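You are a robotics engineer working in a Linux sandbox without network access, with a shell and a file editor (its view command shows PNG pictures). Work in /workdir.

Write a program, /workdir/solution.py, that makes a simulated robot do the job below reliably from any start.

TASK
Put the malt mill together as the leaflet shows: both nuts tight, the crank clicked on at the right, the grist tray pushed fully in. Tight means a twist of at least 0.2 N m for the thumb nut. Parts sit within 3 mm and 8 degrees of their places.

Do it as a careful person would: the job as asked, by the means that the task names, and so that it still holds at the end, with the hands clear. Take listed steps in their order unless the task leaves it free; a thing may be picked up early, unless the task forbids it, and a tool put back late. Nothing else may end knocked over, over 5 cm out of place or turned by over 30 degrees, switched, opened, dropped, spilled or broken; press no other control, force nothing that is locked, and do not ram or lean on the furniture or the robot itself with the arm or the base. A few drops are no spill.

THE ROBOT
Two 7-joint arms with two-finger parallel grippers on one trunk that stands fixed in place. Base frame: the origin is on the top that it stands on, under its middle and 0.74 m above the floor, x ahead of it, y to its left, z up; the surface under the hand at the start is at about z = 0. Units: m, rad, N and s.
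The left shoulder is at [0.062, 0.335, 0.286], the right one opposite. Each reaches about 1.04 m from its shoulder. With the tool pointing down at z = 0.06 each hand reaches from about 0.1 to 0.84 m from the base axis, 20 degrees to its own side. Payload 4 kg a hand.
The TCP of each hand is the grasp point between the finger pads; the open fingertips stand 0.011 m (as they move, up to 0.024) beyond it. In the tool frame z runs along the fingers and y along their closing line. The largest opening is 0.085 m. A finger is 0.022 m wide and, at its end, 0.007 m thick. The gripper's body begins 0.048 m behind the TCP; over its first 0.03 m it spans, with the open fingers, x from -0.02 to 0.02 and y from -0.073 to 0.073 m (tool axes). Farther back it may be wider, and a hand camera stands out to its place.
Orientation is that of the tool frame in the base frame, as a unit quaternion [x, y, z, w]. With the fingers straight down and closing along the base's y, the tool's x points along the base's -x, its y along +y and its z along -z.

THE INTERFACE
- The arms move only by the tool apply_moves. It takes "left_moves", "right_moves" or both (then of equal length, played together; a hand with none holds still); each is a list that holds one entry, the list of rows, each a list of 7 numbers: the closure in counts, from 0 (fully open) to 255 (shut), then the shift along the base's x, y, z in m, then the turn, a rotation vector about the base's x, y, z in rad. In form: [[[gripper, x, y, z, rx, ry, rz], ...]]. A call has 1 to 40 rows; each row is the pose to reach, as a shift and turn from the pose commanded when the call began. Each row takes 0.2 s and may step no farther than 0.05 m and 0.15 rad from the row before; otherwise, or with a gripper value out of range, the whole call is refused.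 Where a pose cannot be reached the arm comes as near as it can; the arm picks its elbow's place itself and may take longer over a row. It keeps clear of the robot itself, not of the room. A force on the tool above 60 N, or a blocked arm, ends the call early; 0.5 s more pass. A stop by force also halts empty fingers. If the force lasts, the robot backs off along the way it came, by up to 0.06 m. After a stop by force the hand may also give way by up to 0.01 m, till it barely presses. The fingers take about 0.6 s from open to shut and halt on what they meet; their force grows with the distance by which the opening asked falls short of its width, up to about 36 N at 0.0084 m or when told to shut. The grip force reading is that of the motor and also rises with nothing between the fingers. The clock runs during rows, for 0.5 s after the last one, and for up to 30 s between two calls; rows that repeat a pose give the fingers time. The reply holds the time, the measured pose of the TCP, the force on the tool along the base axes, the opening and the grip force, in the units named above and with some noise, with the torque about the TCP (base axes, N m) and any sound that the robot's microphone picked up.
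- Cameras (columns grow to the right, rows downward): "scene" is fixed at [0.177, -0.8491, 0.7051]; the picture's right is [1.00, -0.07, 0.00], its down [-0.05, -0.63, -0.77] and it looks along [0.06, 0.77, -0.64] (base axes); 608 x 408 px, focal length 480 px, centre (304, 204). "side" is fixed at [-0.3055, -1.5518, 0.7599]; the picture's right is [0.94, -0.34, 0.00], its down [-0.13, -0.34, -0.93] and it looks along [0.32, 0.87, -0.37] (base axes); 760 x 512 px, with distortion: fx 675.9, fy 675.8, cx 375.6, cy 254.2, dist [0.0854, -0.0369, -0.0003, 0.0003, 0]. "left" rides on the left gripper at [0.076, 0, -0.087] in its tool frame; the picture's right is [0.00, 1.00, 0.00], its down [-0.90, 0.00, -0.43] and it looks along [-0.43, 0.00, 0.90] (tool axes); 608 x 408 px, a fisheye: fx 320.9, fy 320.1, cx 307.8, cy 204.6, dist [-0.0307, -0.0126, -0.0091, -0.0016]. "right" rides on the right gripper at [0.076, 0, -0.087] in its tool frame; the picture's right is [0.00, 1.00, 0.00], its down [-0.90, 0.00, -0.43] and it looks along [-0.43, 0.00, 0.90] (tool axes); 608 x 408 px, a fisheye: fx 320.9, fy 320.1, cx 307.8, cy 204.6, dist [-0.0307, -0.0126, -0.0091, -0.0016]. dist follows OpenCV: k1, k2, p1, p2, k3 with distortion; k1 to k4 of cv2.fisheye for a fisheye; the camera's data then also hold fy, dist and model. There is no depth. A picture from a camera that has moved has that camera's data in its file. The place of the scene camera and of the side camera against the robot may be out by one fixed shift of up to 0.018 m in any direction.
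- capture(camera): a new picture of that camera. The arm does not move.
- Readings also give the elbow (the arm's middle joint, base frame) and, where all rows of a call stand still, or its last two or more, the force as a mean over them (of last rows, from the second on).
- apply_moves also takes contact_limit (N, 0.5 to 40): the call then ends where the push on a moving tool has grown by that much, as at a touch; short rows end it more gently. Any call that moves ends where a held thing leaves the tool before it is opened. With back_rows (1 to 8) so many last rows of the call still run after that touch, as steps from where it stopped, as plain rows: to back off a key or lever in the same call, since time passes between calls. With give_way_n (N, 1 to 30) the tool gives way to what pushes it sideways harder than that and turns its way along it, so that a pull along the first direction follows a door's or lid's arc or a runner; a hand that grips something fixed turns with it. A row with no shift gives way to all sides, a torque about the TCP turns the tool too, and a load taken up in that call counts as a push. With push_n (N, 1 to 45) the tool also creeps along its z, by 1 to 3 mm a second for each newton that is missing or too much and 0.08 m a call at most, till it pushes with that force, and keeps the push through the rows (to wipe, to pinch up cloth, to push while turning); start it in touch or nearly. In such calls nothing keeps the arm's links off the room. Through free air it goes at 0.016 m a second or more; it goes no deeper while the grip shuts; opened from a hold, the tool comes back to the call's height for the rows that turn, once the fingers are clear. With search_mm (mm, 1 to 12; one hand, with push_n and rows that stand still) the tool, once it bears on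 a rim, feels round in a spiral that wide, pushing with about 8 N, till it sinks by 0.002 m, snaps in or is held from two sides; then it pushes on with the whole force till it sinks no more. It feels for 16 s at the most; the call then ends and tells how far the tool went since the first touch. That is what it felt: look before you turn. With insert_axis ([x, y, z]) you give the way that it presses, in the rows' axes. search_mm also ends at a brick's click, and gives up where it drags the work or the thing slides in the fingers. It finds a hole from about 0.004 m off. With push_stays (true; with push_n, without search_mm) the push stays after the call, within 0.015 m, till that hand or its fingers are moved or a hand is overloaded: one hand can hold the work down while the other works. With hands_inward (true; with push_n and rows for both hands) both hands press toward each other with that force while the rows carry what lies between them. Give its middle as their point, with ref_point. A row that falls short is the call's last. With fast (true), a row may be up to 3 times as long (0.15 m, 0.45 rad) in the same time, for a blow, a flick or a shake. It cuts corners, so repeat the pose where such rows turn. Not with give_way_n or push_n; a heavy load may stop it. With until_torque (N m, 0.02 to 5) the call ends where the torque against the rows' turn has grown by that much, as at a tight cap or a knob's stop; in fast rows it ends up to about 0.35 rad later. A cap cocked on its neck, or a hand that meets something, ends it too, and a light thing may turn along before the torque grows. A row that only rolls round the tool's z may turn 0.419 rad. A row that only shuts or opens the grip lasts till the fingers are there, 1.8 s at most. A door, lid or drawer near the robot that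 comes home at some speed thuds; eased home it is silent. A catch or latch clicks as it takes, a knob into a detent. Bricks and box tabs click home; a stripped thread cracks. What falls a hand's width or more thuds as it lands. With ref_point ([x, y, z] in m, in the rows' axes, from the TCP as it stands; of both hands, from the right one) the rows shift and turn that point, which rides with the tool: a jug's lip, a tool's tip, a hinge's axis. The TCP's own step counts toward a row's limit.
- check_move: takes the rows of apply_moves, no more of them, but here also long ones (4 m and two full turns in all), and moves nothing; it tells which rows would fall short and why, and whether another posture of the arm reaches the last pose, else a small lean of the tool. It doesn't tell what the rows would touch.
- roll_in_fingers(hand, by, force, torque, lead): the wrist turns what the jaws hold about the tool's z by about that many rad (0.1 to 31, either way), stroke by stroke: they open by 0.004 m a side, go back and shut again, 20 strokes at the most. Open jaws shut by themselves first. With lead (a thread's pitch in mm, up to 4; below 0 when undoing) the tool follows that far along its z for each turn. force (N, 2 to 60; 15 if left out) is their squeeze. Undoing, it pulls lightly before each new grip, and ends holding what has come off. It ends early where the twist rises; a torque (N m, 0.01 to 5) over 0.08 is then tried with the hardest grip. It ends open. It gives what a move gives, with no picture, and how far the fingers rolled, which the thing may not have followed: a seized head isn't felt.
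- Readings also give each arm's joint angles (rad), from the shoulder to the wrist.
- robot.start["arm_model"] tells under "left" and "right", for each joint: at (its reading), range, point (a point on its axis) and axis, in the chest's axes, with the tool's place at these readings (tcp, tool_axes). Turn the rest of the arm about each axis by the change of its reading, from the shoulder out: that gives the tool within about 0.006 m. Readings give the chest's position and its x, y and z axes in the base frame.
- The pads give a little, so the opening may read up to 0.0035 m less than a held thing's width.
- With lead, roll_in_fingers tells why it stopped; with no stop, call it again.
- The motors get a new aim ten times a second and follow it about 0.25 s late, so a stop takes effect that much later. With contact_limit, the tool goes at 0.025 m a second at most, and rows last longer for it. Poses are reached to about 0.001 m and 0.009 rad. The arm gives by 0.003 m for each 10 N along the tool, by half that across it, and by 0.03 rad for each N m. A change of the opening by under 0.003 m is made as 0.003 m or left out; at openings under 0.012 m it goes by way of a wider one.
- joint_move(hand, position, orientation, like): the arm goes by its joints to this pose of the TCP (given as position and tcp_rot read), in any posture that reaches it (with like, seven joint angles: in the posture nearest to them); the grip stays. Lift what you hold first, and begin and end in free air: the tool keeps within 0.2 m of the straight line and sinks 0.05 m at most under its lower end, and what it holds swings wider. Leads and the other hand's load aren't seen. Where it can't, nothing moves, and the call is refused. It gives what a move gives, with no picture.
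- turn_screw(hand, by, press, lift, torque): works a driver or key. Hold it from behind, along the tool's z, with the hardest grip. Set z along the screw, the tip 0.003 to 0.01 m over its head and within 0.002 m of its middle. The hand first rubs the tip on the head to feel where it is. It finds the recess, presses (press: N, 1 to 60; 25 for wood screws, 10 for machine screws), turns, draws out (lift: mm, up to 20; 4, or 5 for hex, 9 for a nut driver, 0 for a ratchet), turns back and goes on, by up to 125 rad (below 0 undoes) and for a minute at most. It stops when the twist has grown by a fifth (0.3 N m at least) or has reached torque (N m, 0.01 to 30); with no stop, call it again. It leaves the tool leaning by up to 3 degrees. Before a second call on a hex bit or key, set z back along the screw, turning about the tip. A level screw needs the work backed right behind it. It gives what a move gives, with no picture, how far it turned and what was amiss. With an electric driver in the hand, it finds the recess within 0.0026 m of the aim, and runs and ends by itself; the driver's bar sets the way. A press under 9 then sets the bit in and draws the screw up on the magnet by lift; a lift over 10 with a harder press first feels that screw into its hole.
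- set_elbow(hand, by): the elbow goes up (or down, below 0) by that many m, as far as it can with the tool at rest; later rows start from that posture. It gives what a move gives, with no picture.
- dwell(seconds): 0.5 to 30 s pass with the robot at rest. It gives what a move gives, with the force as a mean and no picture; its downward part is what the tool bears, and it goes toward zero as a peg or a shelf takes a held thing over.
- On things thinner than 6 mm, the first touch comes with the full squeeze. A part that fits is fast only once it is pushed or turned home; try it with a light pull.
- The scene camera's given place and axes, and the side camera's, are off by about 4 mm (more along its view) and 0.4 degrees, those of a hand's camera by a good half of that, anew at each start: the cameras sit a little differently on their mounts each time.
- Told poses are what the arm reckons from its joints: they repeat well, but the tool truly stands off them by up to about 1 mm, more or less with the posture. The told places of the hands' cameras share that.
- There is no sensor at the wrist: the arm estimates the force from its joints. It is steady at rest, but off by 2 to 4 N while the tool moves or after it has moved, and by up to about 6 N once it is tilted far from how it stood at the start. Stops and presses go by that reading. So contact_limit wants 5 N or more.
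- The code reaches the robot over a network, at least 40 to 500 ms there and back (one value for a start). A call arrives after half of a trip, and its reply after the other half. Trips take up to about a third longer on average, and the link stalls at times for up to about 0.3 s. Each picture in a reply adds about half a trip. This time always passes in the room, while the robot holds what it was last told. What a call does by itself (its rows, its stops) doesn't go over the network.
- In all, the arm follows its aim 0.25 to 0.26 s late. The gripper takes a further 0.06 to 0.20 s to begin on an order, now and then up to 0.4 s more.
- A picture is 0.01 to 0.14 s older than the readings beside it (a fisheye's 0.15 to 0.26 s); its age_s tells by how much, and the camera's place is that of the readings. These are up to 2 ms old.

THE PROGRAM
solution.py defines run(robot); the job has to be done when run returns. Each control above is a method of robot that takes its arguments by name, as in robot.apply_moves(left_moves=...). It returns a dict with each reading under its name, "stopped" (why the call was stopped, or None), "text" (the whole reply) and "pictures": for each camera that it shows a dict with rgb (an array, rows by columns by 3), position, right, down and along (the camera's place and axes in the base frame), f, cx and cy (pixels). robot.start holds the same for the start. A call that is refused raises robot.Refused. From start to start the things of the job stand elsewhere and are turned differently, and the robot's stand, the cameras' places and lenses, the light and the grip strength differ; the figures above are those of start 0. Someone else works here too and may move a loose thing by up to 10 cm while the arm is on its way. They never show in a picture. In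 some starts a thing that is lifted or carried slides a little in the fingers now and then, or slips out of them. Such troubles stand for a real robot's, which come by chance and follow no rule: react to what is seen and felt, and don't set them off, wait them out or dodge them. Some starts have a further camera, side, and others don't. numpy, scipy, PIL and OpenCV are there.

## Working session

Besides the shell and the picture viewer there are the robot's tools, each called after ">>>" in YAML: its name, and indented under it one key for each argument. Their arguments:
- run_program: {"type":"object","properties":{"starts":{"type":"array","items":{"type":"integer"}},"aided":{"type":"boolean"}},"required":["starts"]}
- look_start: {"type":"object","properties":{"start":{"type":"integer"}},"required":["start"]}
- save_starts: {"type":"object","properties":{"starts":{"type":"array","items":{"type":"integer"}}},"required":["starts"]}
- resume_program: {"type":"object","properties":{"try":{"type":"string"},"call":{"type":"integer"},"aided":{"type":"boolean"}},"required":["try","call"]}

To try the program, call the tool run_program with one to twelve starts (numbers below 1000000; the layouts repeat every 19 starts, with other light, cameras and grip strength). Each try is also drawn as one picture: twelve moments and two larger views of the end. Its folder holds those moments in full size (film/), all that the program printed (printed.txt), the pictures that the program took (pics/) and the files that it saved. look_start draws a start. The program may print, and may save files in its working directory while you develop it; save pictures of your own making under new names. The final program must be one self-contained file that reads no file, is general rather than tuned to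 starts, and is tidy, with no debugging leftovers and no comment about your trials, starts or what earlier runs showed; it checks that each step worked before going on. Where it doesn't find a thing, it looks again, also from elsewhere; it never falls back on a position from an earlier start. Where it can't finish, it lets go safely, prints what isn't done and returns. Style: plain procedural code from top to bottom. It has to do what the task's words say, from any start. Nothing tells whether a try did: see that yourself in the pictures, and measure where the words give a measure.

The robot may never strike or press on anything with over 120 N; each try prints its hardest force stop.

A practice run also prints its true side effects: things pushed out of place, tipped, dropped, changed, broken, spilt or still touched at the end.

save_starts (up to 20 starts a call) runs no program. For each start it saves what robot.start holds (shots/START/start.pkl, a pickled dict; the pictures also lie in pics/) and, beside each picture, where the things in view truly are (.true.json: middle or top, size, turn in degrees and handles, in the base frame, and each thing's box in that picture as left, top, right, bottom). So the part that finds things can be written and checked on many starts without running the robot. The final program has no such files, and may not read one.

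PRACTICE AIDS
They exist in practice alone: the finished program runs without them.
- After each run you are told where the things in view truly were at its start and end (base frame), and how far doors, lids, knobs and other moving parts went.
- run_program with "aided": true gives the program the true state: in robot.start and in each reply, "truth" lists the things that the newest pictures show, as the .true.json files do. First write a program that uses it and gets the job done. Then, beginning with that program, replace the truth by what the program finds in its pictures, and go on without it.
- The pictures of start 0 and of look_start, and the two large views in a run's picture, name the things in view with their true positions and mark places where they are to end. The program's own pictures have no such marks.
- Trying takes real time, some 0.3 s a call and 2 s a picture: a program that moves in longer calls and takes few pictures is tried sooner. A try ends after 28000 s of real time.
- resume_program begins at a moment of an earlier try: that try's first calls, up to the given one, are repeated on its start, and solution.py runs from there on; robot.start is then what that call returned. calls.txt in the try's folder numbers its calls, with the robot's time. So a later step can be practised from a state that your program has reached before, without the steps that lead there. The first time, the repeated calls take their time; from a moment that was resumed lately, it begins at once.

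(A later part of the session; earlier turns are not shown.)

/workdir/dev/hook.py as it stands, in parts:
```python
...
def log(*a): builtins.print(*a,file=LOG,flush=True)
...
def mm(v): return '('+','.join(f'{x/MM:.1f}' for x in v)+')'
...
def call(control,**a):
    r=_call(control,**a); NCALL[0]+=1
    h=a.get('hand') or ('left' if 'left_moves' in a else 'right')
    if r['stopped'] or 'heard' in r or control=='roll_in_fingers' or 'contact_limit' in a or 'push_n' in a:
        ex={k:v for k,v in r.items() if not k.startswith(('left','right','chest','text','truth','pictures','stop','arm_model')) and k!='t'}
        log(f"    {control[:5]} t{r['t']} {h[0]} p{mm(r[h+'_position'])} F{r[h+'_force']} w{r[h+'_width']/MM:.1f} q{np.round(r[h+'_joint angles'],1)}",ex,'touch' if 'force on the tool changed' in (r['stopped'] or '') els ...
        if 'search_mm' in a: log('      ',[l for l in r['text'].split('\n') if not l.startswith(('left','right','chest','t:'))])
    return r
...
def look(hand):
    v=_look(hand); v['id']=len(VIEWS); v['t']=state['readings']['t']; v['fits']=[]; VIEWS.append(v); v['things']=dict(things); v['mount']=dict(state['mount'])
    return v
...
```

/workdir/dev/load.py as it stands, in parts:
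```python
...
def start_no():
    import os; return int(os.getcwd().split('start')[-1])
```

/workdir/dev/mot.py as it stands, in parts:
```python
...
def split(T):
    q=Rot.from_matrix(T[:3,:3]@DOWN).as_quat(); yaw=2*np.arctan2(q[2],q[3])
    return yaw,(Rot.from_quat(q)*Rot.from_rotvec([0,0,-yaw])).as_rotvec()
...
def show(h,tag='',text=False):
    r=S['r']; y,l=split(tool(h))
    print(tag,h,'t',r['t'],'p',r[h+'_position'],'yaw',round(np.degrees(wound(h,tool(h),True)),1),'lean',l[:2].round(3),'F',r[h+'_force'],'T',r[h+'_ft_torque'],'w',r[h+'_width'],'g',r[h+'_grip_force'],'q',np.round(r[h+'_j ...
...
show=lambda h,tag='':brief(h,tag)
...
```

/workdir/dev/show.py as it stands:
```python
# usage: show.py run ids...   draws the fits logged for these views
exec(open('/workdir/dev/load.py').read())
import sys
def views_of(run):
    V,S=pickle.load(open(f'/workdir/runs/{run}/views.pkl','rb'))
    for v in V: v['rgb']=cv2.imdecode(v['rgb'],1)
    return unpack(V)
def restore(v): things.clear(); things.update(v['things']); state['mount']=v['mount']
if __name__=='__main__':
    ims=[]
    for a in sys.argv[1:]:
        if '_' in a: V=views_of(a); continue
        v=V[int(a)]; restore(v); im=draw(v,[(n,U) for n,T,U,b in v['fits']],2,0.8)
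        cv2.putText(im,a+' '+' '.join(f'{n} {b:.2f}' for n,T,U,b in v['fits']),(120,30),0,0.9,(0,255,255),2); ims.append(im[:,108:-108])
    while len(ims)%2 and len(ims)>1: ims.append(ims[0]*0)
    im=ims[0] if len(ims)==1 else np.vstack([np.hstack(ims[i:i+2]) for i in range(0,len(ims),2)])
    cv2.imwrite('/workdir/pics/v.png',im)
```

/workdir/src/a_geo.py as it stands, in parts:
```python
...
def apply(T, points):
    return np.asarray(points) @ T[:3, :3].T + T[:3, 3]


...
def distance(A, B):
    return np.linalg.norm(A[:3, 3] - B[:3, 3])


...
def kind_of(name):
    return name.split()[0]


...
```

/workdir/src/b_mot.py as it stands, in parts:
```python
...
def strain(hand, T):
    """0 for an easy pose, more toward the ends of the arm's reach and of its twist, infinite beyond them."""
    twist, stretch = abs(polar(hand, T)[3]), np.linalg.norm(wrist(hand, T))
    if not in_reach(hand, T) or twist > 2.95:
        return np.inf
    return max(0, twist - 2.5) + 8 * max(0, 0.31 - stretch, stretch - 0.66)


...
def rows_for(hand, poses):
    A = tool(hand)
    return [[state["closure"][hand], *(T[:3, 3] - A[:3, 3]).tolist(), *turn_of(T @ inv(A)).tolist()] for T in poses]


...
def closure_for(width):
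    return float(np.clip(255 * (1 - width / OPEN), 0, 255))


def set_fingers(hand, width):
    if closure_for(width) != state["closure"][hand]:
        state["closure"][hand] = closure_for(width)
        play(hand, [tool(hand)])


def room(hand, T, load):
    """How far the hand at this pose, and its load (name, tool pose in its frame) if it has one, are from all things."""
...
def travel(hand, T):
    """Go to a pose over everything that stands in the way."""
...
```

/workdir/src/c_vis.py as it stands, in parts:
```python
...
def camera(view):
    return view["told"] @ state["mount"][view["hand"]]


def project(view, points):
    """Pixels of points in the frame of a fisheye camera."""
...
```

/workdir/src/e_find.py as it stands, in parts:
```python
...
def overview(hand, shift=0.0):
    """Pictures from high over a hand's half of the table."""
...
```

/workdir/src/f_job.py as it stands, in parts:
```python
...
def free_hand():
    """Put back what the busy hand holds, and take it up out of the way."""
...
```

>>> run_program:
  starts: [38,40]
  aided: true

```text
start 38: the program ran to its end; ended at 234 s after 120 calls; force stops 0; side effects: none; picture: runs/020_start38/film.png
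truly, at the start (base frame, m): fluted roller middle [0.446, -0.291, 0.023], turned 180.0 degrees; crush plate middle [0.265, -0.16, 0.032], turned -90.0 degrees; bearing cap middle [0.197, -0.031, 0.006], turned -168.0 degrees; bearing cap middle [0.251, 0.018, 0.006], turned 22.0 degrees; hopper middle [0.47, 0.31, 0.042], turned 47.0 degrees; finger guard middle [0.159, 0.21, 0.014], turned -167.0 degrees; grist tray middle [0.298, -0.414, 0.02], turned -94.0 degrees; thumb nut middle [0.271, 0.09, 0.007], turned 48.0 degrees; thumb nut middle [0.381, 0.106, 0.007], turned 142.0 degrees; crank middle [0.431, -0.155, 0.011], turned 18.0 degrees; leaflet middle [0.593, 0.008, 0.133], turned -89.0 degrees
truly, at the end (base frame, m): fluted roller middle [0.397, -0.04, 0.092], turned -180.0 degrees; crush plate middle [0.418, -0.031, 0.096], turned -90.0 degrees; bearing cap middle [0.186, 0.059, 0.006], turned -167.0 degrees; bearing cap middle [0.251, 0.018, 0.006], turned 22.0 degrees; hopper middle [0.47, 0.31, 0.042], turned 47.0 degrees; finger guard middle [0.159, 0.21, 0.014], turned -167.0 degrees; grist tray middle [0.298, -0.414, 0.02], turned -94.0 degrees; thumb nut middle [0.271, 0.09, 0.007], turned 48.0 degrees; thumb nut middle [0.381, 0.106, 0.007], turned 142.0 degrees; crank middle [0.431, -0.155, 0.011], turned 18.0 degrees; stop end middle [0.27, -0.595, 0.019], turned -90.0 degrees; stop end middle [0.27, -0.545, 0.019], turned -90.0 degrees; stop end middle [0.27, -0.495, 0.019], turned -90.0 degrees; drilled pipe middle [0.392, -0.594, 0.017], turned -90.0 degrees; drilled pipe middle [0.392, -0.544, 0.017], turned -90.0 degrees; drilled pipe middle [0.392, -0.494, 0.017], turned -90.0 degrees
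cap 1: the fingers did not close on it as they should
cap 1: no hand can take it
cap 1: no hand can take it
cap 1: no hand can take it
Not done (it went wrong too often): cap 1, cap 2, nut 1, nut 2, hopper, guard, crank, tray

start 40: the program ran to its end; ended at 904 s after 456 calls; force stops 0; side effects: none; picture: runs/020_start40/film.png
truly, at the start (base frame, m): fluted roller middle [0.446, -0.241, 0.023], turned 180.0 degrees; crush plate middle [0.265, -0.11, 0.032], turned -90.0 degrees; bearing cap middle [0.201, 0.318, 0.006], turned -90.0 degrees; bearing cap middle [0.246, -0.013, 0.006], turned 35.0 degrees; hopper middle [0.558, 0.267, 0.042], turned -107.0 degrees; finger guard middle [0.401, 0.287, 0.014], turned -4.0 degrees; grist tray middle [0.275, -0.331, 0.02], turned -65.0 degrees; thumb nut middle [0.31, 0.153, 0.007], turned 130.0 degrees; thumb nut middle [0.455, 0.136, 0.007], turned -57.0 degrees; crank middle [0.36, -0.166, 0.011], turned -15.0 degrees; leaflet middle [0.626, -0.049, 0.133], turned -93.0 degrees
truly, at the end (base frame, m): fluted roller middle [0.397, 0.01, 0.092], turned 180.0 degrees; crush plate middle [0.418, 0.02, 0.096], turned 90.0 degrees; bearing cap middle [0.397, 0.06, 0.104], turned -90.0 degrees; bearing cap middle [0.397, -0.021, 0.104], turned -90.0 degrees; hopper middle [0.418, 0.02, 0.152], turned 91.0 degrees; finger guard middle [0.418, 0.021, 0.188], turned -89.0 degrees; grist tray middle [0.275, -0.331, 0.02], turned -65.0 degrees; thumb nut middle [0.376, 0.06, 0.117], turned 102.0 degrees; thumb nut middle [0.376, -0.02, 0.117], turned -85.0 degrees; crank middle [0.394, -0.067, 0.062], turned 180.0 degrees; stop end middle [0.27, -0.545, 0.019], turned -90.0 degrees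; stop end middle [0.27, -0.495, 0.019], turned -90.0 degrees; drilled pipe middle [0.392, -0.544, 0.017], turned -90.0 degrees; stop end middle [0.27, -0.445, 0.019], turned -90.0 degrees; drilled pipe middle [0.392, -0.494, 0.017], turned -90.0 degrees; drilled pipe middle [0.392, -0.444, 0.017], turned -90.0 degrees
crank: it slipped out of the fingers
crank: it slipped out of the fingers
crank: it does not hang straight
Not done (it was not found): crank, tray
```

```bash
cd /workdir/runs; sed -n '/lower_in cap 1/,$p' 020_start38/log.txt | cut -c1-200 | head -14;  sed -n '/tighten nut 1/,$p' 020_start40/log.txt | cut -c1-230 | grep -v 'fit frame'
```

```text
persist t163.6 lower_in cap 1
  pick t163.6 cap 1 left cost 0.0 w62
    fit cap 1 v[18] b0.62 d(0.6,1.4,0.0) r(0.0,0.0,0.3) at(198.3,-30.7,0.0)
    apply t176.8 l p(198.3,-30.6,20.9) F[0.9, -2.2, 0.1] w76.0 q[ 1.2  0.7  0.   2.1 -0.   0.4 -1.4] {} 
PRINT cap 1: the fingers did not close on it as they should
  free_hand t178.5
  find_again t181.9 cap 1
  find cap 1 ('(260.2,-170.5,0.0)', '(0.0,0.0,90.1)')
PRINT cap 1: no hand can take it
  free_hand t200.0
  find_again t203.5 cap 1
  find cap 1 ('(260.1,-167.8,0.0)', '(0.0,0.0,90.0)')
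PRINT cap 1: no hand can take it
  free_hand t208.9
persist t246.7 tighten nut 1
    fit nut 1 v[27] b0.54 d(-0.4,1.9,0.0) r(0.0,0.0,0.0) at(375.7,60.7,116.0)
    apply t256.4 r p(375.9,60.7,142.6) F[-0.1, 1.3, 0.1] w35.2 q[ 0.6  0.7 -0.5  1.5  0.4  1.  -0.3] {} 
    roll_ t354.9 r p(374.4,61.1,136.7) F[0.1, 1.2, -0.2] w38.8 q[ 0.8  0.6 -0.2  1.6  0.2  1.  -0.9] {'fingers rolled': 3.002, 'strokes': 2} 
    roll_ t368.3 r p(374.5,60.6,136.5) F[0.6, -0.9, -0.9] w39.2 q[ 0.8  0.6 -0.1  1.6  0.1  1.  -1.3] {'fingers rolled': 0.332, 'strokes': 2} the twist at the wrist rose to the torque asked for
  check_seat t370.2 right nut 1
    fit nut 1 v[28] b0.59 d(-0.5,2.2,0.3) r(0.1,0.5,-0.1) at(375.6,61.0,110.3)
  TRUTH [([0.376, 0.06, 0.117], 102.0, 0), ([0.455, 0.136, 0.007], -57.0, 0)]
persist t371.4 lower_in nut 2
  pick t371.4 nut 2 right cost 0.0 w25
    fit nut 2 v[29] b0.64 d(-1.4,1.6,0.0) r(0.0,0.0,0.0) at(454.6,137.3,0.0)
    apply t380.2 r p(455.2,137.3,26.3) F[0.2, -0.3, 0.1] w43.2 q[ 0.9  1.   0.1  1.2 -0.1  1.  -1.9] {} 
    width 0.0252 grip 35.0
  bring t382.9 right
    fit nut 2 v[30] b0.51 d(-1.0,-0.6,0.1) r(0.5,-2.4,0.0) at(375.6,-21.0,139.5)
    fit nut 2 v[31] b0.52 d(0.2,-0.1,0.2) r(0.2,-0.4,0.0) at(375.8,-19.6,139.7)
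    apply t393.9 r p(375.3,-19.0,141.9) F[1.1, 1.0, 0.1] w25.2 q[ 0.9  0.5  0.1  1.8  0.   0.9 -1.8] {} touch
  release t393.9 right
  check_seat t397.0 right nut 2
    fit nut 2 v[32] b0.63 d(-0.4,1.9,0.8) r(0.6,0.5,-0.0) at(375.7,-19.3,116.8)
  TRUTH [([0.376, 0.06, 0.117], 102.0, 0), ([0.376, -0.02, 0.123], -58.0, 0)]
persist t398.7 tighten nut 2
    fit nut 2 v[33] b0.52 d(-0.2,2.1,0.0) r(0.0,0.0,0.0) at(375.8,-19.1,116.0)
    apply t407.9 r p(375.7,-18.5,141.9) F[1.2, 0.4, -0.5] w35.2 q[ 0.6  0.5 -0.3  1.8  0.2  0.9 -0.2] {} 
    roll_ t508.2 r p(375.3,-19.5,136.6) F[-0.7, 1.3, -1.2] w38.4 q[ 0.6  0.5 -0.2  1.8  0.2  0.9 -1. ] {'fingers rolled': 3.002, 'strokes': 2} 
    roll_ t522.6 r p(375.2,-19.4,134.9) F[0.7, -0.1, -1.0] w38.8 q[ 0.7  0.5 -0.1  1.8  0.1  0.9 -1.3] {'fingers rolled': 0.349, 'strokes': 2} the twist at the wrist rose to the torque asked for
  check_seat t524.6 right nut 2
    fit nut 2 v[34] b0.52 d(-0.4,1.9,0.6) r(-0.3,0.4,0.0) at(375.7,-19.3,110.6)
  TRUTH [([0.376, 0.06, 0.117], 102.0, 0), ([0.376, -0.02, 0.117], -85.0, 0)]
persist t525.9 lower_in hopper
  pick t533.3 hopper left cost 0.0 w2
    fit hopper v[35] b0.62 d(-0.7,-0.3,0.0) r(0.0,0.0,0.0) at(558.4,265.9,0.0)
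    apply t543.4 l p(516.7,279.2,90.1) F[0.3, 0.5, 0.9] w22.0 q[ 0.1  0.6  0.   1.8 -0.   0.8 -1.4] {} 
    width 0.0028 grip 30.6
  bring t546.1 left
    fit hopper v[36] b0.64 d(0.5,-0.2,-0.3) r(-0.0,-0.2,0.2) at(418.1,18.4,138.1)
    apply t558.7 l p(462.5,19.5,200.4) F[0.3, -0.2, 0.0] w2.8 q[ 0.3  0.7 -0.7  1.4  0.4  1.2  0.6] {} touch
  release t558.7 left
  check_seat t561.8 left hopper
    fit hopper v[37] b0.70 d(0.0,0.7,-0.0) r(0.2,0.0,0.0) at(418.1,19.5,110.0)
  TRUTH [([0.418, 0.02, 0.152], 90.0, 0)]
persist t563.2 lower_in guard
  pick t563.2 guard left cost 0.0 w16
    fit guard v[38] b0.49 d(-0.2,0.6,0.0) r(0.0,0.0,0.0) at(401.6,286.4,0.0)
    apply t572.4 l p(402.0,287.1,35.0) F[0.7, 0.2, 1.2] w38.0 q[-0.2  0.6 -0.5  2.2  0.7  0.5  0.9] {} 
    width 0.016 grip 34.4
  bring t575.1 left
    fit guard v[39] b0.47 d(0.1,-0.3,0.1) r(0.3,0.1,-0.1) at(417.8,17.9,207.1)
    apply t586.5 l p(418.9,18.9,209.7) F[-1.7, 0.2, 1.4] w16.0 q[ 0.1  0.7 -1.1  1.5  0.7  1.3  1.9] {} touch
  release t586.5 left
  check_seat t589.8 left guard
    fit guard v[40] b0.37 d(0.4,-0.2,0.1) r(0.0,-1.0,0.5) at(418.5,18.6,174.1)
  TRUTH [([0.419, 0.02, 0.188], -89.0, 0)]
persist t591.2 click_on crank
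  pick t591.2 crank left cost 0.2 w21
    fit crank v[41] b0.46 d(-0.3,-1.9,0.0) r(0.0,0.0,0.0) at(338.6,-128.6,11.0)
    apply t601.5 l p(383.7,-188.5,29.3) F[-0.2, 1.5, 1.0] w39.6 q[ 0.9  1.2 -0.5  0.9  0.6  1.3  0.5] {} 
    width 0.022 grip 34.7
  bring t604.3 left
    apply t607.9 l p(456.7,-113.8,109.4) F[0.3, 0.3, 0.6] w0.0 q[ 0.7  1.  -0.5  0.9  0.6  1.5  0.4] {} stopped in row 14 (left hand): the held thing left the tool; the commanded pose is now the measured one
PRINT crank: it slipped out of the fingers
  free_hand t607.9
  find_again t611.0 crank
  find crank False
  find crank ('(406.7,-66.9,11.0)', '(0.0,0.0,-9.6)')
  pick t664.3 crank right cost 0.2 w21
    fit crank v[51] b0.45 d(0.3,1.7,0.0) r(0.0,0.0,0.2) at(407.0,-65.2,11.0)
    apply t678.9 r p(457.8,-120.6,29.0) F[-1.1, -0.3, 0.3] w38.8 q[ 0.4  0.7  0.1  2.  -0.6  0.5 -1.6] {} 
    width 0.022 grip 35.3
  bring t681.5 right
    apply t684.1 r p(456.6,-114.3,138.6) F[-0.7, 0.9, 0.0] w0.0 q[ 0.5  0.5  0.2  1.8 -0.4  0.8 -1.6] {'heard': 'thud'} stopped in row 11 (right hand): the held thing left the tool; the commanded pose is now the measured one
PRINT crank: it slipped out of the fingers
  free_hand t684.1
  find_again t687.0 crank
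  find crank ('(514.1,-33.0,11.0)', '(0.0,0.0,-73.3)')
  pick t699.0 crank right cost 0.6 w21
    fit crank v[55] b0.34 d(0.4,0.1,0.0) r(0.0,0.0,-0.0) at(514.5,-32.8,11.0)
    apply t711.1 r p(481.4,-105.1,26.3) F[-1.3, 1.2, 1.4] w38.8 q[ 1.2  0.9  0.8  2.3  0.7 -0.6 -1.2] {} 
    width 0.022 grip 35.0
  bring t713.8 right
    fit crank v[56] b0.40 d(1.1,0.5,1.7) r(-0.2,-2.0,0.3) at(397.3,-66.6,90.3)
    apply t726.6 r p(457.0,-89.1,106.2) F[0.9, -1.1, 1.4] w22.0 q[-0.5  0.9 -1.   2.   0.3  0.4  1.1] {} touch
    apply t728.2 r p(457.3,-87.3,106.3) F[0.0, -0.4, 0.4] w22.0 q[-0.5  0.9 -1.   2.   0.3  0.4  1.1] {'heard': 'snap'} touch
  release t728.2 right
  TRUTH [([0.393, -0.067, 0.062], 180.0, 90)]
persist t731.2 let_hang crank
    fit crank v[57] b0.08 d(-0.1,-0.0,0.1) r(0.0,0.0,0.0) at(397.2,-36.2,91.6)
    fit crank v[57] b0.09 d(-0.8,0.8,-0.3) r(0.0,0.6,-0.0) at(396.8,-35.4,92.3)
    fit crank v[57] b0.10 d(-1.0,2.3,-0.2) r(0.0,-1.0,-0.0) at(396.8,-33.9,92.5)
    fit crank v[57] b0.08 d(0.1,-0.5,-0.8) r(0.0,1.8,-0.0) at(396.2,-36.7,91.4)
    fit crank v[57] b0.37 d(-0.7,-0.2,-0.1) r(0.0,-0.3,-0.0) at(397.0,-36.4,92.2)
    fit crank v[57] b0.18 d(-0.5,0.2,-0.3) r(0.0,1.9,0.0) at(396.8,-36.0,92.0)
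    fit crank v[57] b0.15 d(0.9,-0.5,-0.3) r(0.0,-1.7,-0.0) at(396.8,-36.7,90.6)
    apply t745.9 r p(388.8,-90.6,48.7) F[-1.8, 0.0, 1.0] w44.8 q[-0.1  0.7 -0.5  2.2 -1.   0.2 -0.8] {} 
    fit crank v[58] b0.07 d(-0.1,-1.4,0.0) r(0.0,0.2,0.0) at(397.1,-37.6,91.7)
    fit crank v[58] b0.14 d(-0.6,1.4,-0.1) r(-0.0,3.7,-0.0) at(396.9,-34.8,92.1)
    fit crank v[58] b0.08 d(-0.7,1.9,-0.1) r(0.0,-0.6,0.0) at(396.9,-34.2,92.2)
    fit crank v[58] b0.12 d(0.5,-1.2,-0.8) r(-0.0,2.9,0.0) at(396.3,-37.4,91.0)
    fit crank v[58] b0.37 d(-0.5,-0.5,-0.0) r(-0.0,-1.3,0.0) at(397.0,-36.7,92.0)
    fit crank v[58] b0.16 d(-0.5,-0.7,-0.0) r(-0.0,1.4,-0.0) at(397.0,-36.9,92.0)
    fit crank v[58] b0.16 d(0.6,-1.9,-0.6) r(-0.0,2.3,0.0) at(396.4,-38.1,90.9)
    apply t758.4 r p(389.0,-91.7,47.9) F[-0.2, 1.0, 0.4] w44.8 q[-0.1  0.7 -0.5  2.2 -1.   0.2 -0.8] {} 
    fit crank v[59] b0.08 d(0.4,-1.1,-0.6) r(-0.0,-1.7,-0.0) at(396.5,-37.3,91.1)
    fit crank v[59] b0.15 d(-0.8,1.0,-0.1) r(-0.0,3.2,0.0) at(397.0,-35.2,92.3)
    fit crank v[59] b0.10 d(-1.0,1.9,-0.1) r(-0.0,-1.4,-0.0) at(396.9,-34.3,92.5)
    fit crank v[59] b0.36 d(-0.4,0.2,-0.3) r(-0.0,6.5,-0.0) at(396.8,-36.0,91.9)
    fit crank v[59] b0.37 d(-0.6,-0.4,-0.1) r(-0.0,-1.9,-0.0) at(397.0,-36.5,92.1)
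    fit crank v[59] b0.14 d(-0.3,0.5,0.0) r(0.0,0.7,0.0) at(397.1,-35.7,91.8)
    fit crank v[59] b0.16 d(0.2,-1.3,-0.7) r(0.0,1.6,-0.0) at(396.3,-37.4,91.3)
    apply t770.7 r p(389.9,-91.6,47.9) F[0.0, -0.6, 0.7] w44.8 q[-0.2  0.8 -0.5  2.2 -1.   0.2 -0.8] {} 
PRINT crank: it does not hang straight
  free_hand t777.9
  find_again t779.6 crank
  find crank False
  find crank False
  find crank False
  find crank False
EXC Stuck('it was not found') 
PRINT Not done (it was not found): crank, tray
END t 904.3 real 684 None
```

```bash
cd /workdir; cat > dev/drop.py <<'E'
# development: lets chosen parts go in mid-carry
import random
RND=random.Random(start_no()*7+SEED); DROPPED=set()
_play=play
def play(hand,poses,**o):
    L=state['load']
    if L and L['name'] in DROP and L['name'] not in DROPPED and len(poses)>14 and not o and distance(poses[0],poses[-1])>0.08:
        DROPPED.add(L['name'])
        k=min(38,RND.randint(3,max(4,int(len(poses)*SHARE))))
        rows=rows_for(hand,poses[:min(40,k+4)])
        rows=rows[:next((i for i,r in enumerate(rows) if np.linalg.norm(r[4:])>2.9),len(rows))]; k=min(k,len(rows)-1)
        for r in rows[k:]: r[0]=closure_for(L['width']+0.005)
        call('apply_moves',**{f'{hand}_moves':[rows]}); state['closure'][hand]=rows[-1][0]
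        call('dwell',seconds=0.6)
        T=poses[k]@inv(L['tool'])
        rows=[[255,0,0,0,0,0,0]]; call('apply_moves',**{f'{hand}_moves':[rows]}); state['closure'][hand]=255.0
        log('DROP',L['name'],f'row {k}/{len(poses)} from',mm(T[:3,3]),'to',truth_of(L['name']))
        return 'the held thing left the tool'
    return _play(hand,poses,**o)
def truth_of(name):
    tr=state['robot'].capture(camera='scene').get('truth',[])
    return [(t['centre'],t['yaw'],t['tilt']) for t in tr if kind_of(name) in t['name']]
E
cat > dev/x1.py <<'E'
exec(open('/workdir/dev/hook.py').read())
DROP={n for _,n in STEPS}; SEED=0; SHARE=0.65
exec(open('/workdir/dev/drop.py').read())
def persist(step,name):
    if step in (tighten,let_hang,push_home) or name not in things: return
    try: step(name)
    except Stuck as e:
        log('  stuck',name,e)
        if state['load']:
            set_fingers(state['busy'],OPEN); state['load']=None
        if name in DROPPED:
            free_hand()
            x,y=things.pop(name)[:2,3]
            hand='left' if y>0 else 'right'; use(hand); set_fingers(hand,OPEN); ids=[]
            for dx,dy in ((-0.05,0.07),(0.03,0.0),(-0.05,-0.07)):
                T=aim((np.clip(x+dx,0.22,0.42),np.clip(y+dy,-0.36,0.36),0.28),SIDE[hand]*PI/2)
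                if strain(hand,T)<np.inf and room(hand,T,None)>0.02:
                    travel(hand,T); ids.append(look(hand)['id'])
            log('LOCAL',name,ids,round(x,3),round(y,3),truth_of(name))
    if name=='tray':
        log('OVER',[v['id'] for h in SIDE for v in overview(h)])
        log('ALL',[(t['name'],t['centre'],t['yaw'],t['tilt']) for t in state['robot'].capture(camera='scene')['truth']])
E
echo "exec(open('/workdir/dev/x1.py').read())" > solution.py
```

```text
(no output)
```

>>> run_program:
  starts: [52,53,54,55,56,58,48,39]
  aided: true

```text
start 52: the program ran to its end; ended at 484 s after 281 calls; force stops 0; side effects: mill plate was dropped, not set down; mill hopper was dropped, not set down; mill keep1 was dropped, not set down; picture: runs/021_start52/film.png
truly, at the start (base frame, m): fluted roller middle [0.446, -0.191, 0.023], turned 180.0 degrees; crush plate middle [0.265, -0.06, 0.032], turned -90.0 degrees; bearing cap middle [0.275, 0.093, 0.006], turned 23.0 degrees; bearing cap middle [0.443, -0.067, 0.006], turned -149.0 degrees; hopper middle [0.544, 0.43, 0.042], turned 8.0 degrees; finger guard middle [0.118, 0.158, 0.014], turned -162.0 degrees; grist tray middle [0.247, -0.301, 0.02], turned 147.0 degrees; thumb nut middle [0.321, 0.282, 0.007], turned 83.0 degrees; thumb nut middle [0.347, 0.209, 0.007], turned -58.0 degrees; crank middle [0.324, -0.162, 0.011], turned 17.0 degrees; leaflet middle [0.626, 0.052, 0.133], turned -92.0 degrees; drilled pipe middle [0.392, -0.394, 0.017], turned -90.0 degrees; stop end middle [0.27, -0.395, 0.019], turned -90.0 degrees; drilled pipe middle [0.392, -0.444, 0.017], turned -90.0 degrees
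truly, at the end (base frame, m): fluted roller middle [0.461, -0.192, 0.027], turned -152.0 degrees; crush plate middle [0.265, -0.064, 0.038], turned -91.0 degrees; bearing cap middle [0.268, 0.089, 0.006], turned 40.0 degrees; bearing cap middle [0.434, -0.016, 0.009], turned 158.0 degrees; hopper middle [0.537, 0.503, 0.033], turned 13.0 degrees; finger guard middle [0.235, 0.147, 0.021], turned -133.0 degrees; grist tray middle [0.241, -0.202, 0.02], turned 94.0 degrees; thumb nut middle [0.237, 0.228, 0.013], turned 107.0 degrees; thumb nut middle [0.376, 0.11, 0.123], turned -59.0 degrees; crank middle [0.435, 0.016, 0.117], turned 91.0 degrees; stop end middle [0.27, -0.495, 0.019], turned -90.0 degrees; stop end middle [0.27, -0.445, 0.019], turned -90.0 degrees; drilled pipe middle [0.392, -0.494, 0.017], turned -90.0 degrees; four-way tee middle [0.431, -0.67, 0.022], turned -90.0 degrees; stop end middle [0.27, -0.395, 0.019], turned -90.0 degrees; drilled pipe middle [0.392, -0.444, 0.017], turned -90.0 degrees
The mill is put together.

start 53: the program ran to its end; ended at 494 s after 284 calls; force stops 0; side effects: mill roller was dropped, not set down; mill hopper was dropped, not set down; mill plate was dropped, not set down; picture: runs/021_start53/film.png
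truly, at the start (base frame, m): fluted roller middle [0.446, -0.191, 0.023], turned 180.0 degrees; crush plate middle [0.265, -0.06, 0.032], turned -90.0 degrees; bearing cap middle [0.288, 0.092, 0.006], turned 1.0 degrees; bearing cap middle [0.346, 0.184, 0.006], turned 110.0 degrees; hopper middle [0.489, 0.426, 0.042], turned 31.0 degrees; finger guard middle [0.313, 0.342, 0.014], turned 20.0 degrees; grist tray middle [0.267, -0.223, 0.02], turned -132.0 degrees; thumb nut middle [0.173, 0.253, 0.007], turned 86.0 degrees; thumb nut middle [0.123, 0.141, 0.007], turned 27.0 degrees; crank middle [0.36, -0.111, 0.011], turned 4.0 degrees; leaflet middle [0.587, 0.105, 0.133], turned -94.0 degrees; drilled pipe middle [0.392, -0.394, 0.017], turned -90.0 degrees; stop end middle [0.27, -0.395, 0.019], turned -90.0 degrees; drilled pipe middle [0.392, -0.444, 0.017], turned -90.0 degrees
truly, at the end (base frame, m): fluted roller middle [0.429, -0.048, 0.017], turned 179.0 degrees; crush plate middle [0.243, 0.235, 0.028], turned -69.0 degrees; bearing cap middle [0.318, 0.086, 0.008], turned 106.0 degrees; bearing cap middle [0.397, 0.11, 0.104], turned 90.0 degrees; hopper middle [0.508, 0.384, 0.033], turned 21.0 degrees; finger guard middle [0.363, 0.29, 0.014], turned -5.0 degrees; grist tray middle [0.244, -0.204, 0.02], turned -117.0 degrees; thumb nut middle [0.175, 0.249, 0.007], turned 98.0 degrees; thumb nut middle [0.216, 0.142, 0.007], turned 45.0 degrees; crank middle [0.423, -0.005, 0.014], turned 15.0 degrees; stop end middle [0.27, -0.495, 0.019], turned -90.0 degrees; stop end middle [0.27, -0.445, 0.019], turned -90.0 degrees; drilled pipe middle [0.392, -0.494, 0.017], turned -90.0 degrees; four-way tee middle [0.431, -0.67, 0.022], turned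 -90.0 degrees; stop end middle [0.27, -0.395, 0.019], turned -90.0 degrees; drilled pipe middle [0.392, -0.444, 0.017], turned -90.0 degrees
The mill is put together.

start 54: the program ran to its end; ended at 514 s after 281 calls; force stops 0; side effects: mill keep1 was dropped, not set down; mill drawer was dropped, not set down; mill plate was dropped, not set down; picture: runs/021_start54/film.png
truly, at the start (base frame, m): fluted roller middle [0.446, -0.291, 0.023], turned 180.0 degrees; crush plate middle [0.265, -0.16, 0.032], turned -90.0 degrees; bearing cap middle [0.484, 0.178, 0.006], turned 84.0 degrees; bearing cap middle [0.231, -0.085, 0.006], turned 4.0 degrees; hopper middle [0.339, 0.288, 0.042], turned -4.0 degrees; finger guard middle [0.203, 0.104, 0.014], turned -7.0 degrees; grist tray middle [0.203, -0.382, 0.02], turned -85.0 degrees; thumb nut middle [0.277, 0.022, 0.007], turned -57.0 degrees; thumb nut middle [0.302, -0.037, 0.007], turned 0.0 degrees; crank middle [0.297, -0.273, 0.011], turned 5.0 degrees; leaflet middle [0.591, -0.118, 0.133], turned -87.0 degrees
truly, at the end (base frame, m): fluted roller middle [0.446, -0.289, 0.023], turned 180.0 degrees; crush plate middle [0.318, -0.123, 0.028], turned -141.0 degrees; bearing cap middle [0.471, 0.068, 0.006], turned -167.0 degrees; bearing cap middle [0.304, -0.078, 0.006], turned -120.0 degrees; hopper middle [0.354, 0.138, 0.033], turned -44.0 degrees; finger guard middle [0.204, 0.087, 0.014], turned -5.0 degrees; grist tray middle [0.205, -0.037, 0.02], turned 34.0 degrees; thumb nut middle [0.376, -0.07, 0.123], turned -58.0 degrees; thumb nut middle [0.376, 0.01, 0.123], turned 1.0 degrees; crank middle [0.427, -0.128, 0.011], turned 47.0 degrees; stop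 end middle [0.27, -0.595, 0.019], turned -90.0 degrees; stop end middle [0.27, -0.545, 0.019], turned -90.0 degrees; stop end middle [0.27, -0.495, 0.019], turned -90.0 degrees; drilled pipe middle [0.392, -0.594, 0.017], turned -90.0 degrees; drilled pipe middle [0.392, -0.544, 0.017], turned -90.0 degrees; drilled pipe middle [0.392, -0.494, 0.017], turned -90.0 degrees
The mill is put together.

start 55: the program ran to its end; ended at 438 s after 243 calls; force stops 0; side effects: none; picture: runs/021_start55/film.png
truly, at the start (base frame, m): fluted roller middle [0.446, -0.291, 0.023], turned 180.0 degrees; crush plate middle [0.265, -0.16, 0.032], turned -90.0 degrees; bearing cap middle [0.258, 0.04, 0.006], turned -18.0 degrees; bearing cap middle [0.412, -0.167, 0.006], turned -8.0 degrees; hopper middle [0.515, 0.263, 0.042], turned 129.0 degrees; finger guard middle [0.178, 0.164, 0.014], turned 160.0 degrees; grist tray middle [0.273, -0.396, 0.02], turned 127.0 degrees; thumb nut middle [0.224, -0.025, 0.007], turned -38.0 degrees; thumb nut middle [0.357, 0.074, 0.007], turned 9.0 degrees; crank middle [0.183, -0.23, 0.011], turned 34.0 degrees; drilled pipe middle [0.392, -0.494, 0.017], turned -90.0 degrees; leaflet middle [0.612, -0.043, 0.133], turned -90.0 degrees; stop end middle [0.27, -0.495, 0.019], turned -90.0 degrees; drilled pipe middle [0.392, -0.544, 0.017], turned -90.0 degrees; stop end middle [0.27, -0.545, 0.019], turned -90.0 degrees
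truly, at the end (base frame, m): fluted roller middle [0.134, -0.495, 0.017], turned 38.0 degrees; crush plate middle [0.265, -0.16, 0.032], turned -90.0 degrees; bearing cap middle [0.288, 0.029, 0.006], turned -76.0 degrees; bearing cap middle [0.506, -0.144, 0.006], turned -159.0 degrees; hopper middle [0.503, 0.012, 0.042], turned 91.0 degrees; finger guard middle [0.236, 0.139, 0.014], turned -175.0 degrees; grist tray middle [0.073, -0.546, 0.02], turned 128.0 degrees; thumb nut middle [0.228, -0.043, 0.013], turned 16.0 degrees; thumb nut middle [0.376, 0.01, 0.123], turned 8.0 degrees; crank middle [0.168, -0.188, 0.011], turned 28.0 degrees; stop end middle [0.27, -0.595, 0.019], turned -90.0 degrees; stop end middle [0.27, -0.545, 0.019], turned -90.0 degrees; stop end middle [0.27, -0.495, 0.019], turned -90.0 degrees; drilled pipe middle [0.392, -0.594, 0.017], turned -90.0 degrees; drilled pipe middle [0.392, -0.544, 0.017], turned -90.0 degrees; drilled pipe middle [0.392, -0.494, 0.017], turned -90.0 degrees
The mill is put together.

start 56: the program ran to its end; ended at 495 s after 269 calls; force stops 0; side effects: mill drawer was dropped, not set down; mill plate was dropped, not set down; mill keep1 was dropped, not set down; mill roller was dropped, not set down; picture: runs/021_start56/film.png
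truly, at the start (base frame, m): fluted roller middle [0.396, -0.341, 0.023], turned 180.0 degrees; crush plate middle [0.215, -0.21, 0.032], turned -90.0 degrees; bearing cap middle [0.17, -0.116, 0.006], turned -74.0 degrees; bearing cap middle [0.353, -0.21, 0.006], turned -14.0 degrees; hopper middle [0.474, 0.253, 0.042], turned 120.0 degrees; finger guard middle [0.296, 0.112, 0.014], turned 102.0 degrees; grist tray middle [0.339, -0.451, 0.02], turned -88.0 degrees; thumb nut middle [0.229, -0.035, 0.007], turned -178.0 degrees; thumb nut middle [0.201, 0.061, 0.007], turned -169.0 degrees; crank middle [0.25, -0.32, 0.011], turned 9.0 degrees; leaflet middle [0.571, -0.103, 0.133], turned -91.0 degrees; drilled pipe middle [0.342, -0.544, 0.017], turned -90.0 degrees
truly, at the end (base frame, m): fluted roller middle [0.412, -0.265, 0.017], turned 59.0 degrees; crush plate middle [0.293, -0.178, 0.003], turned 164.0 degrees; bearing cap middle [0.347, -0.041, 0.104], turned -90.0 degrees; bearing cap middle [0.321, -0.061, 0.01], turned 88.0 degrees; hopper middle [0.537, 0.228, 0.033], turned 112.0 degrees; finger guard middle [0.474, -0.076, 0.014], turned 93.0 degrees; grist tray middle [0.316, -0.27, 0.02], turned 71.0 degrees; thumb nut middle [0.326, -0.04, 0.123], turned 180.0 degrees; thumb nut middle [0.326, -0.12, 0.123], turned -170.0 degrees; crank middle [0.401, -0.194, 0.011], turned 29.0 degrees; stop end middle [0.22, -0.595, 0.019], turned -90.0 degrees; stop end middle [0.22, -0.645, 0.019], turned -90.0 degrees; stop end middle [0.22, -0.545, 0.019], turned -90.0 degrees; drilled pipe middle [0.342, -0.594, 0.017], turned -90.0 degrees; drilled pipe middle [0.342, -0.644, 0.017], turned -90.0 degrees; drilled pipe middle [0.342, -0.544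, 0.017], turned -90.0 degrees
The mill is put together.

start 58: the program ran to its end; ended at 514 s after 251 calls; force stops 0; side effects: none; picture: runs/021_start58/film.png
truly, at the start (base frame, m): fluted roller middle [0.446, -0.191, 0.023], turned 180.0 degrees; crush plate middle [0.265, -0.06, 0.032], turned -90.0 degrees; bearing cap middle [0.196, -0.03, 0.006], turned 91.0 degrees; bearing cap middle [0.374, 0.226, 0.006], turned -82.0 degrees; hopper middle [0.356, 0.406, 0.042], turned -50.0 degrees; finger guard middle [0.083, 0.179, 0.014], turned 36.0 degrees; grist tray middle [0.375, -0.202, 0.02], turned 5.0 degrees; thumb nut middle [0.311, 0.236, 0.007], turned 88.0 degrees; thumb nut middle [0.266, 0.05, 0.007], turned 137.0 degrees; crank middle [0.243, -0.161, 0.011], turned 9.0 degrees; leaflet middle [0.602, 0.117, 0.133], turned -96.0 degrees
truly, at the end (base frame, m): fluted roller middle [0.446, -0.19, 0.023], turned -180.0 degrees; crush plate middle [0.369, -0.128, 0.036], turned 92.0 degrees; bearing cap middle [0.302, -0.012, 0.009], turned 142.0 degrees; bearing cap middle [0.397, 0.11, 0.104], turned -90.0 degrees; hopper middle [0.465, 0.297, 0.033], turned -89.0 degrees; finger guard middle [0.276, 0.146, 0.014], turned 166.0 degrees; grist tray middle [0.376, -0.216, 0.02], turned 4.0 degrees; thumb nut middle [0.358, 0.141, 0.01], turned -69.0 degrees; thumb nut middle [0.376, 0.11, 0.123], turned -177.0 degrees; crank middle [0.427, 0.019, 0.117], turned 45.0 degrees; stop end middle [0.27, -0.495, 0.019], turned -90.0 degrees; stop end middle [0.27, -0.445, 0.019], turned -90.0 degrees; drilled pipe middle [0.392, -0.494, 0.017], turned -90.0 degrees; four-way tee middle [0.432, -0.67, 0.022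], turned -90.0 degrees; stop end middle [0.27, -0.395, 0.019], turned -90.0 degrees; drilled pipe middle [0.392, -0.444, 0.017], turned -90.0 degrees
The mill is put together.

start 48: the program ran to its end; ended at 583 s after 267 calls; force stops 0; side effects: mill keep1 was dropped, not set down; mill drawer was dropped, not set down; mill hopper was dropped, not set down; mill plate was dropped, not set down; picture: runs/021_start48/film.png
truly, at the start (base frame, m): fluted roller middle [0.396, -0.341, 0.023], turned 180.0 degrees; crush plate middle [0.215, -0.21, 0.032], turned -90.0 degrees; bearing cap middle [0.234, 0.322, 0.006], turned -8.0 degrees; bearing cap middle [0.284, -0.031, 0.006], turned 163.0 degrees; hopper middle [0.362, 0.167, 0.042], turned -106.0 degrees; finger guard middle [0.187, 0.09, 0.014], turned -93.0 degrees; grist tray middle [0.525, -0.379, 0.02], turned 172.0 degrees; thumb nut middle [0.403, 0.023, 0.007], turned 149.0 degrees; thumb nut middle [0.207, -0.079, 0.007], turned -155.0 degrees; crank middle [0.286, -0.314, 0.011], turned -39.0 degrees; leaflet middle [0.563, -0.044, 0.133], turned -95.0 degrees; drilled pipe middle [0.342, -0.544, 0.017], turned -90.0 degrees; stop end middle [0.22, -0.545, 0.019], turned -90.0 degrees
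truly, at the end (base frame, m): fluted roller middle [0.395, -0.338, 0.023], turned -1.0 degrees; crush plate middle [0.279, -0.171, 0.003], turned 158.0 degrees; bearing cap middle [0.297, 0.304, 0.006], turned 15.0 degrees; bearing cap middle [0.28, -0.022, 0.006], turned -167.0 degrees; hopper middle [0.315, 0.164, 0.033], turned -116.0 degrees; finger guard middle [0.347, 0.06, 0.016], turned 19.0 degrees; grist tray middle [0.422, -0.165, 0.031], turned -170.0 degrees; thumb nut middle [0.326, -0.04, 0.123], turned 150.0 degrees; thumb nut middle [0.326, -0.12, 0.123], turned -152.0 degrees; crank middle [0.368, -0.189, 0.011], turned -60.0 degrees; stop end middle [0.22, -0.595, 0.019], turned -90.0 degrees; stop end middle [0.22, -0.645, 0.019], turned -90.0 degrees; stop end middle [0.22, -0.545, 0.019], turned -90.0 degrees; drilled pipe middle [0.342, -0.594, 0.017], turned -90.0 degrees; drilled pipe middle [0.342, -0.644, 0.017], turned -90.0 degrees; drilled pipe middle [0.342, -0.544, 0.017], turned -90.0 degrees
The mill is put together.

start 39: the program ran to its end; ended at 486 s after 279 calls; force stops 0; side effects: none; picture: runs/021_start39/film.png
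truly, at the start (base frame, m): fluted roller middle [0.446, -0.191, 0.023], turned 180.0 degrees; crush plate middle [0.265, -0.06, 0.032], turned -90.0 degrees; bearing cap middle [0.196, -0.03, 0.006], turned 91.0 degrees; bearing cap middle [0.374, 0.226, 0.006], turned -82.0 degrees; hopper middle [0.356, 0.406, 0.042], turned -50.0 degrees; finger guard middle [0.083, 0.179, 0.014], turned 36.0 degrees; grist tray middle [0.375, -0.202, 0.02], turned 5.0 degrees; thumb nut middle [0.311, 0.236, 0.007], turned 88.0 degrees; thumb nut middle [0.266, 0.05, 0.007], turned 137.0 degrees; crank middle [0.243, -0.161, 0.011], turned 9.0 degrees; leaflet middle [0.602, 0.117, 0.133], turned -96.0 degrees; drilled pipe middle [0.392, -0.394, 0.017], turned -90.0 degrees; stop end middle [0.27, -0.395, 0.019], turned -90.0 degrees; drilled pipe middle [0.392, -0.444, 0.017], turned -90.0 degrees; stop end middle [0.27, -0.445, 0.019], turned -90.0 degrees
truly, at the end (base frame, m): fluted roller middle [0.445, -0.106, 0.017], turned -178.0 degrees; crush plate middle [0.315, -0.047, 0.003], turned -91.0 degrees; bearing cap middle [0.204, -0.011, 0.006], turned 49.0 degrees; bearing cap middle [0.397, 0.11, 0.104], turned -90.0 degrees; hopper middle [0.447, 0.195, 0.033], turned -93.0 degrees; finger guard middle [0.276, 0.15, 0.014], turned 165.0 degrees; grist tray middle [0.381, -0.189, 0.024], turned 132.0 degrees; thumb nut middle [0.36, 0.197, 0.007], turned 69.0 degrees; thumb nut middle [0.376, 0.11, 0.123], turned -177.0 degrees; crank middle [0.428, 0.017, 0.117], turned 58.0 degrees; stop end middle [0.27, -0.495, 0.019], turned -90.0 degrees; stop end middle [0.27, -0.445, 0.019], turned -90.0 degrees; drilled pipe middle [0.392, -0.494, 0.017], turned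 -90.0 degrees; four-way tee middle [0.432, -0.67, 0.022], turned -90.0 degrees; stop end middle [0.27, -0.395, 0.019], turned -90.0 degrees; drilled pipe middle [0.392, -0.444, 0.017], turned -90.0 degrees
The mill is put together.
```

```bash
cd /workdir/runs; grep -h DROP 021_*/log.txt | sed 's/DROP //; s/row //; s/[][() ]\+/ /g' | sort | cut -c1-120; grep -h stuck 021_*/log.txt | grep -v slipped
```

```text
cap 1 10/20 from 413.2,-83.3,143.7 to 0.258, 0.04, 0.006 , -18.0, 0 , 0.506, -0.144, 0.006 , -159.0, 180 
cap 1 10/25 from 436.9,-13.0,139.5 to 0.275, 0.093, 0.006 , 23.0, 0 , 0.434, -0.016, 0.009 , 158.0, 4 
cap 1 12/19 from 358.3,-94.5,151.0 to 0.17, -0.116, 0.006 , -74.0, 0 , 0.321, -0.061, 0.01 , 88.0, 0 
cap 1 14/22 from 342.2,-15.2,150.7 to 0.484, 0.178, 0.006 , 84.0, 0 , 0.304, -0.083, 0.006 , -121.0, 0 
cap 1 16/44 from 322.0,93.6,139.6 to 0.318, 0.086, 0.008 , 106.0, 4 , 0.346, 0.184, 0.006 , 110.0, 0 
cap 1 5/15 from 230.4,-16.6,109.0 to 0.204, -0.011, 0.006 , 49.0, 180 , 0.374, 0.226, 0.006 , -82.0, 0 
cap 1 6/15 from 261.2,-3.4,117.4 to 0.302, -0.012, 0.009 , 142.0, 90 , 0.374, 0.226, 0.006 , -82.0, 0 
cap 2 15/31 from 452.8,93.5,128.7 to 0.471, 0.068, 0.006 , -167.0, 180 , 0.304, -0.083, 0.006 , -121.0, 0 
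cap 2 3/41 from 275.7,93.2,118.8 to 0.268, 0.089, 0.006 , 40.0, 0 , 0.434, -0.016, 0.009 , 158.0, 4 
cap 2 6/20 from 284.3,-29.2,158.9 to 0.297, 0.304, 0.006 , 15.0, 0 , 0.281, -0.022, 0.006 , -167.0, 0 
cap 2 9/19 from 313.2,34.2,142.1 to 0.288, 0.029, 0.006 , -76.0, 0 , 0.506, -0.144, 0.006 , -159.0, 180 
crank 3/16 from 141.6,-220.2,110.9 to 0.168, -0.188, 0.011 , 28.0, 90 
guard 20/32 from 314.4,-6.4,178.8 to 0.347, 0.06, 0.016 , 19.0, 144 
guard 21/38 from 273.8,148.5,159.3 to 0.276, 0.146, 0.014 , 166.0, 0 
guard 21/38 from 274.8,150.1,159.3 to 0.276, 0.15, 0.014 , 165.0, 0 
guard 5/20 from 222.6,95.9,108.8 to 0.204, 0.087, 0.014 , -5.0, 0 
guard 7/22 from 238.0,136.8,121.9 to 0.236, 0.139, 0.014 , -175.0, 0 
guard 8/17 from 240.9,145.8,143.4 to 0.235, 0.147, 0.021 , -133.0, 10 
guard 8/22 from 369.6,280.1,125.7 to 0.363, 0.29, 0.014 , -5.0, 0 
hopper 10/20 from 413.9,150.5,130.0 to 0.354, 0.138, 0.033 , -44.0, 66 
hopper 11/17 from 458.4,32.3,146.5 to 0.503, 0.012, 0.042 , 91.0, 0 
hopper 12/20 from 434.5,202.5,140.0 to 0.447, 0.195, 0.033 , -93.0, 66 
hopper 5/27 from 545.0,429.5,188.5 to 0.537, 0.503, 0.033 , 13.0, 66 
hopper 6/19 from 475.4,191.6,111.2 to 0.537, 0.228, 0.033 , 112.0, 66 
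hopper 6/25 from 491.6,417.0,159.6 to 0.508, 0.384, 0.033 , 21.0, 66 
hopper 7/31 from 371.6,136.1,133.1 to 0.315, 0.163, 0.033 , -116.0, 66 
hopper 9/19 from 423.2,276.8,127.3 to 0.465, 0.297, 0.033 , -89.0, 66 
nut 1 7/15 from 230.4,143.8,125.8 to 0.173, 0.253, 0.007 , 86.0, 0 , 0.216, 0.142, 0.007 , 45.0, 0 
nut 2 3/17 from 321.8,281.5,118.8 to 0.238, 0.226, 0.013 , 107.0, 90 , 0.376, 0.11, 0.123 , -59.0, 0 
nut 2 4/25 from 178.6,250.3,100.8 to 0.175, 0.249, 0.007 , 98.0, 0 , 0.216, 0.142, 0.007 , 45.0, 0 
nut 2 8/15 from 356.2,133.1,145.0 to 0.36, 0.197, 0.007 , 69.0, 0 , 0.376, 0.11, 0.123 , -177.0, 0 
nut 2 9/15 from 364.7,99.1,149.9 to 0.358, 0.141, 0.01 , -69.0, 166 , 0.376, 0.11, 0.123 , -177.0, 0 
plate 12/36 from 316.3,-127.3,138.8 to 0.318, -0.123, 0.028 , -141.0, 0 
plate 17/36 from 299.1,-150.8,145.1 to 0.293, -0.178, 0.003 , 164.0, 90 
plate 20/36 from 318.4,-134.0,148.8 to 0.282, -0.172, 0.003 , 155.0, 90 
plate 5/36 from 267.8,-59.4,130.5 to 0.265, -0.064, 0.038 , -91.0, 11 
plate 6/18 from 295.4,-42.0,135.2 to 0.315, -0.047, 0.003 , -91.0, 90 
plate 9/18 from 372.9,18.9,149.9 to 0.369, -0.128, 0.036 , 92.0, 90 
plate 9/18 from 374.2,18.3,150.0 to 0.243, 0.235, 0.028 , -69.0, 0 
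roller 10/18 from 365.9,-115.9,168.1 to 0.405, -0.269, 0.017 , 66.0, 90 
roller 3/18 from 395.4,-329.7,117.0 to 0.395, -0.338, 0.023 , -1.0, 90 
roller 3/18 from 444.8,-281.7,117.0 to 0.446, -0.289, 0.023 , 180.0, 90 
roller 3/18 from 445.4,-180.5,117.1 to 0.461, -0.192, 0.027 , -152.0, 90 
roller 4/18 from 447.3,-268.8,120.0 to 0.134, -0.495, 0.017 , 38.0, 90 
roller 6/18 from 442.8,-101.3,134.4 to 0.445, -0.106, 0.017 , -178.0, 90 
roller 7/18 from 438.7,-66.8,142.8 to 0.429, -0.048, 0.017 , 179.0, 90 
tray 10/44 from 222.0,-206.0,106.2 to 0.241, -0.202, 0.02 , 94.0, 0 
tray 12/49 from 325.8,-149.1,114.4 to 0.381, -0.189, 0.024 , 132.0, 3 
tray 14/33 from 450.8,-217.5,230.8 to 0.422, -0.165, 0.031 , -170.0, 16 
tray 17/30 from 334.4,-32.6,152.4 to 0.205, -0.037, 0.02 , 34.0, 0 
tray 25/62 from 269.8,-253.6,145.0 to 0.316, -0.27, 0.02 , 71.0, 0 
tray 3/20 from 276.2,-231.7,100.1 to 0.244, -0.204, 0.02 , -117.0, 0 
  stuck crank it does not click
  stuck cap 1 the fingers did not close on it as they should
  stuck crank it does not click
  stuck crank it does not click
  stuck crank it does not click
  stuck crank it does not click
  stuck tray it is not where it was
  stuck guard it does not sit on its seat
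  stuck crank it does not click
  stuck crank it does not click
  stuck tray the fingers met something on their way down
```

```bash
cd /workdir; grep -H LOCAL runs/021_*/log.txt | grep -E "cap|nut" | sed 's/runs.021_start//; s/.log.txt:LOCAL//; s/[][() ]\+/ /g' | grep -E " (180|90|166) " ; cat > dev/crops.py <<'E'
# usage: crops.py run view x y z  ...  zoomed crops round a point (mm)
exec(open('/workdir/dev/show.py').read().split("if __name__")[0])
a=sys.argv[1:]; ims=[]; cache={}
for i in range(0,len(a),5):
    V=cache.setdefault(a[i],None) or views_of(a[i]); cache[a[i]]=V
    v=V[int(a[i+1])]; restore(v); u,w=project(v,apply(inv(camera(v)),np.array([float(x) for x in a[i+2:i+5]])*MM)).round().astype(int)
    im=cv2.copyMakeBorder(v['rgb'],200,200,200,200,0)[w+150:w+250,u+150:u+250,::-1]
    ims.append(cv2.resize(im,None,fx=4,fy=4,interpolation=cv2.INTER_CUBIC))
while len(ims)%3: ims.append(ims[0]*0)
cv2.imwrite('/workdir/pics/v.png',np.vstack([np.hstack(ims[i:i+3]) for i in range(0,len(ims),3)]))
E
```

```text
39 cap 1 21, 22, 23 0.321 0.035 0.204, -0.011, 0.006 , 49.0, 180 , 0.374, 0.226, 0.006 , -82.0, 0 
52 nut 2 32, 33, 34 0.337 0.255 0.238, 0.226, 0.013 , 107.0, 90 , 0.376, 0.11, 0.123 , -59.0, 0 
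54 cap 2 25, 26, 27 0.442 0.071 0.471, 0.068, 0.006 , -167.0, 180 , 0.304, -0.083, 0.006 , -121.0, 0 
55 cap 1 18, 19, 20 0.407 -0.036 0.258, 0.04, 0.006 , -18.0, 0 , 0.506, -0.144, 0.006 , -159.0, 180 
55 cap 2 22, 23, 24 0.355 0.024 0.288, 0.029, 0.006 , -76.0, 0 , 0.506, -0.144, 0.006 , -159.0, 180 
58 cap 1 18, 19, 20 0.347 0.057 0.302, -0.012, 0.009 , 142.0, 90 , 0.374, 0.226, 0.006 , -82.0, 0 
58 nut 2 28, 29, 30 0.375 0.03 0.358, 0.141, 0.01 , -69.0, 166 , 0.376, 0.11, 0.123 , -177.0, 0 
```

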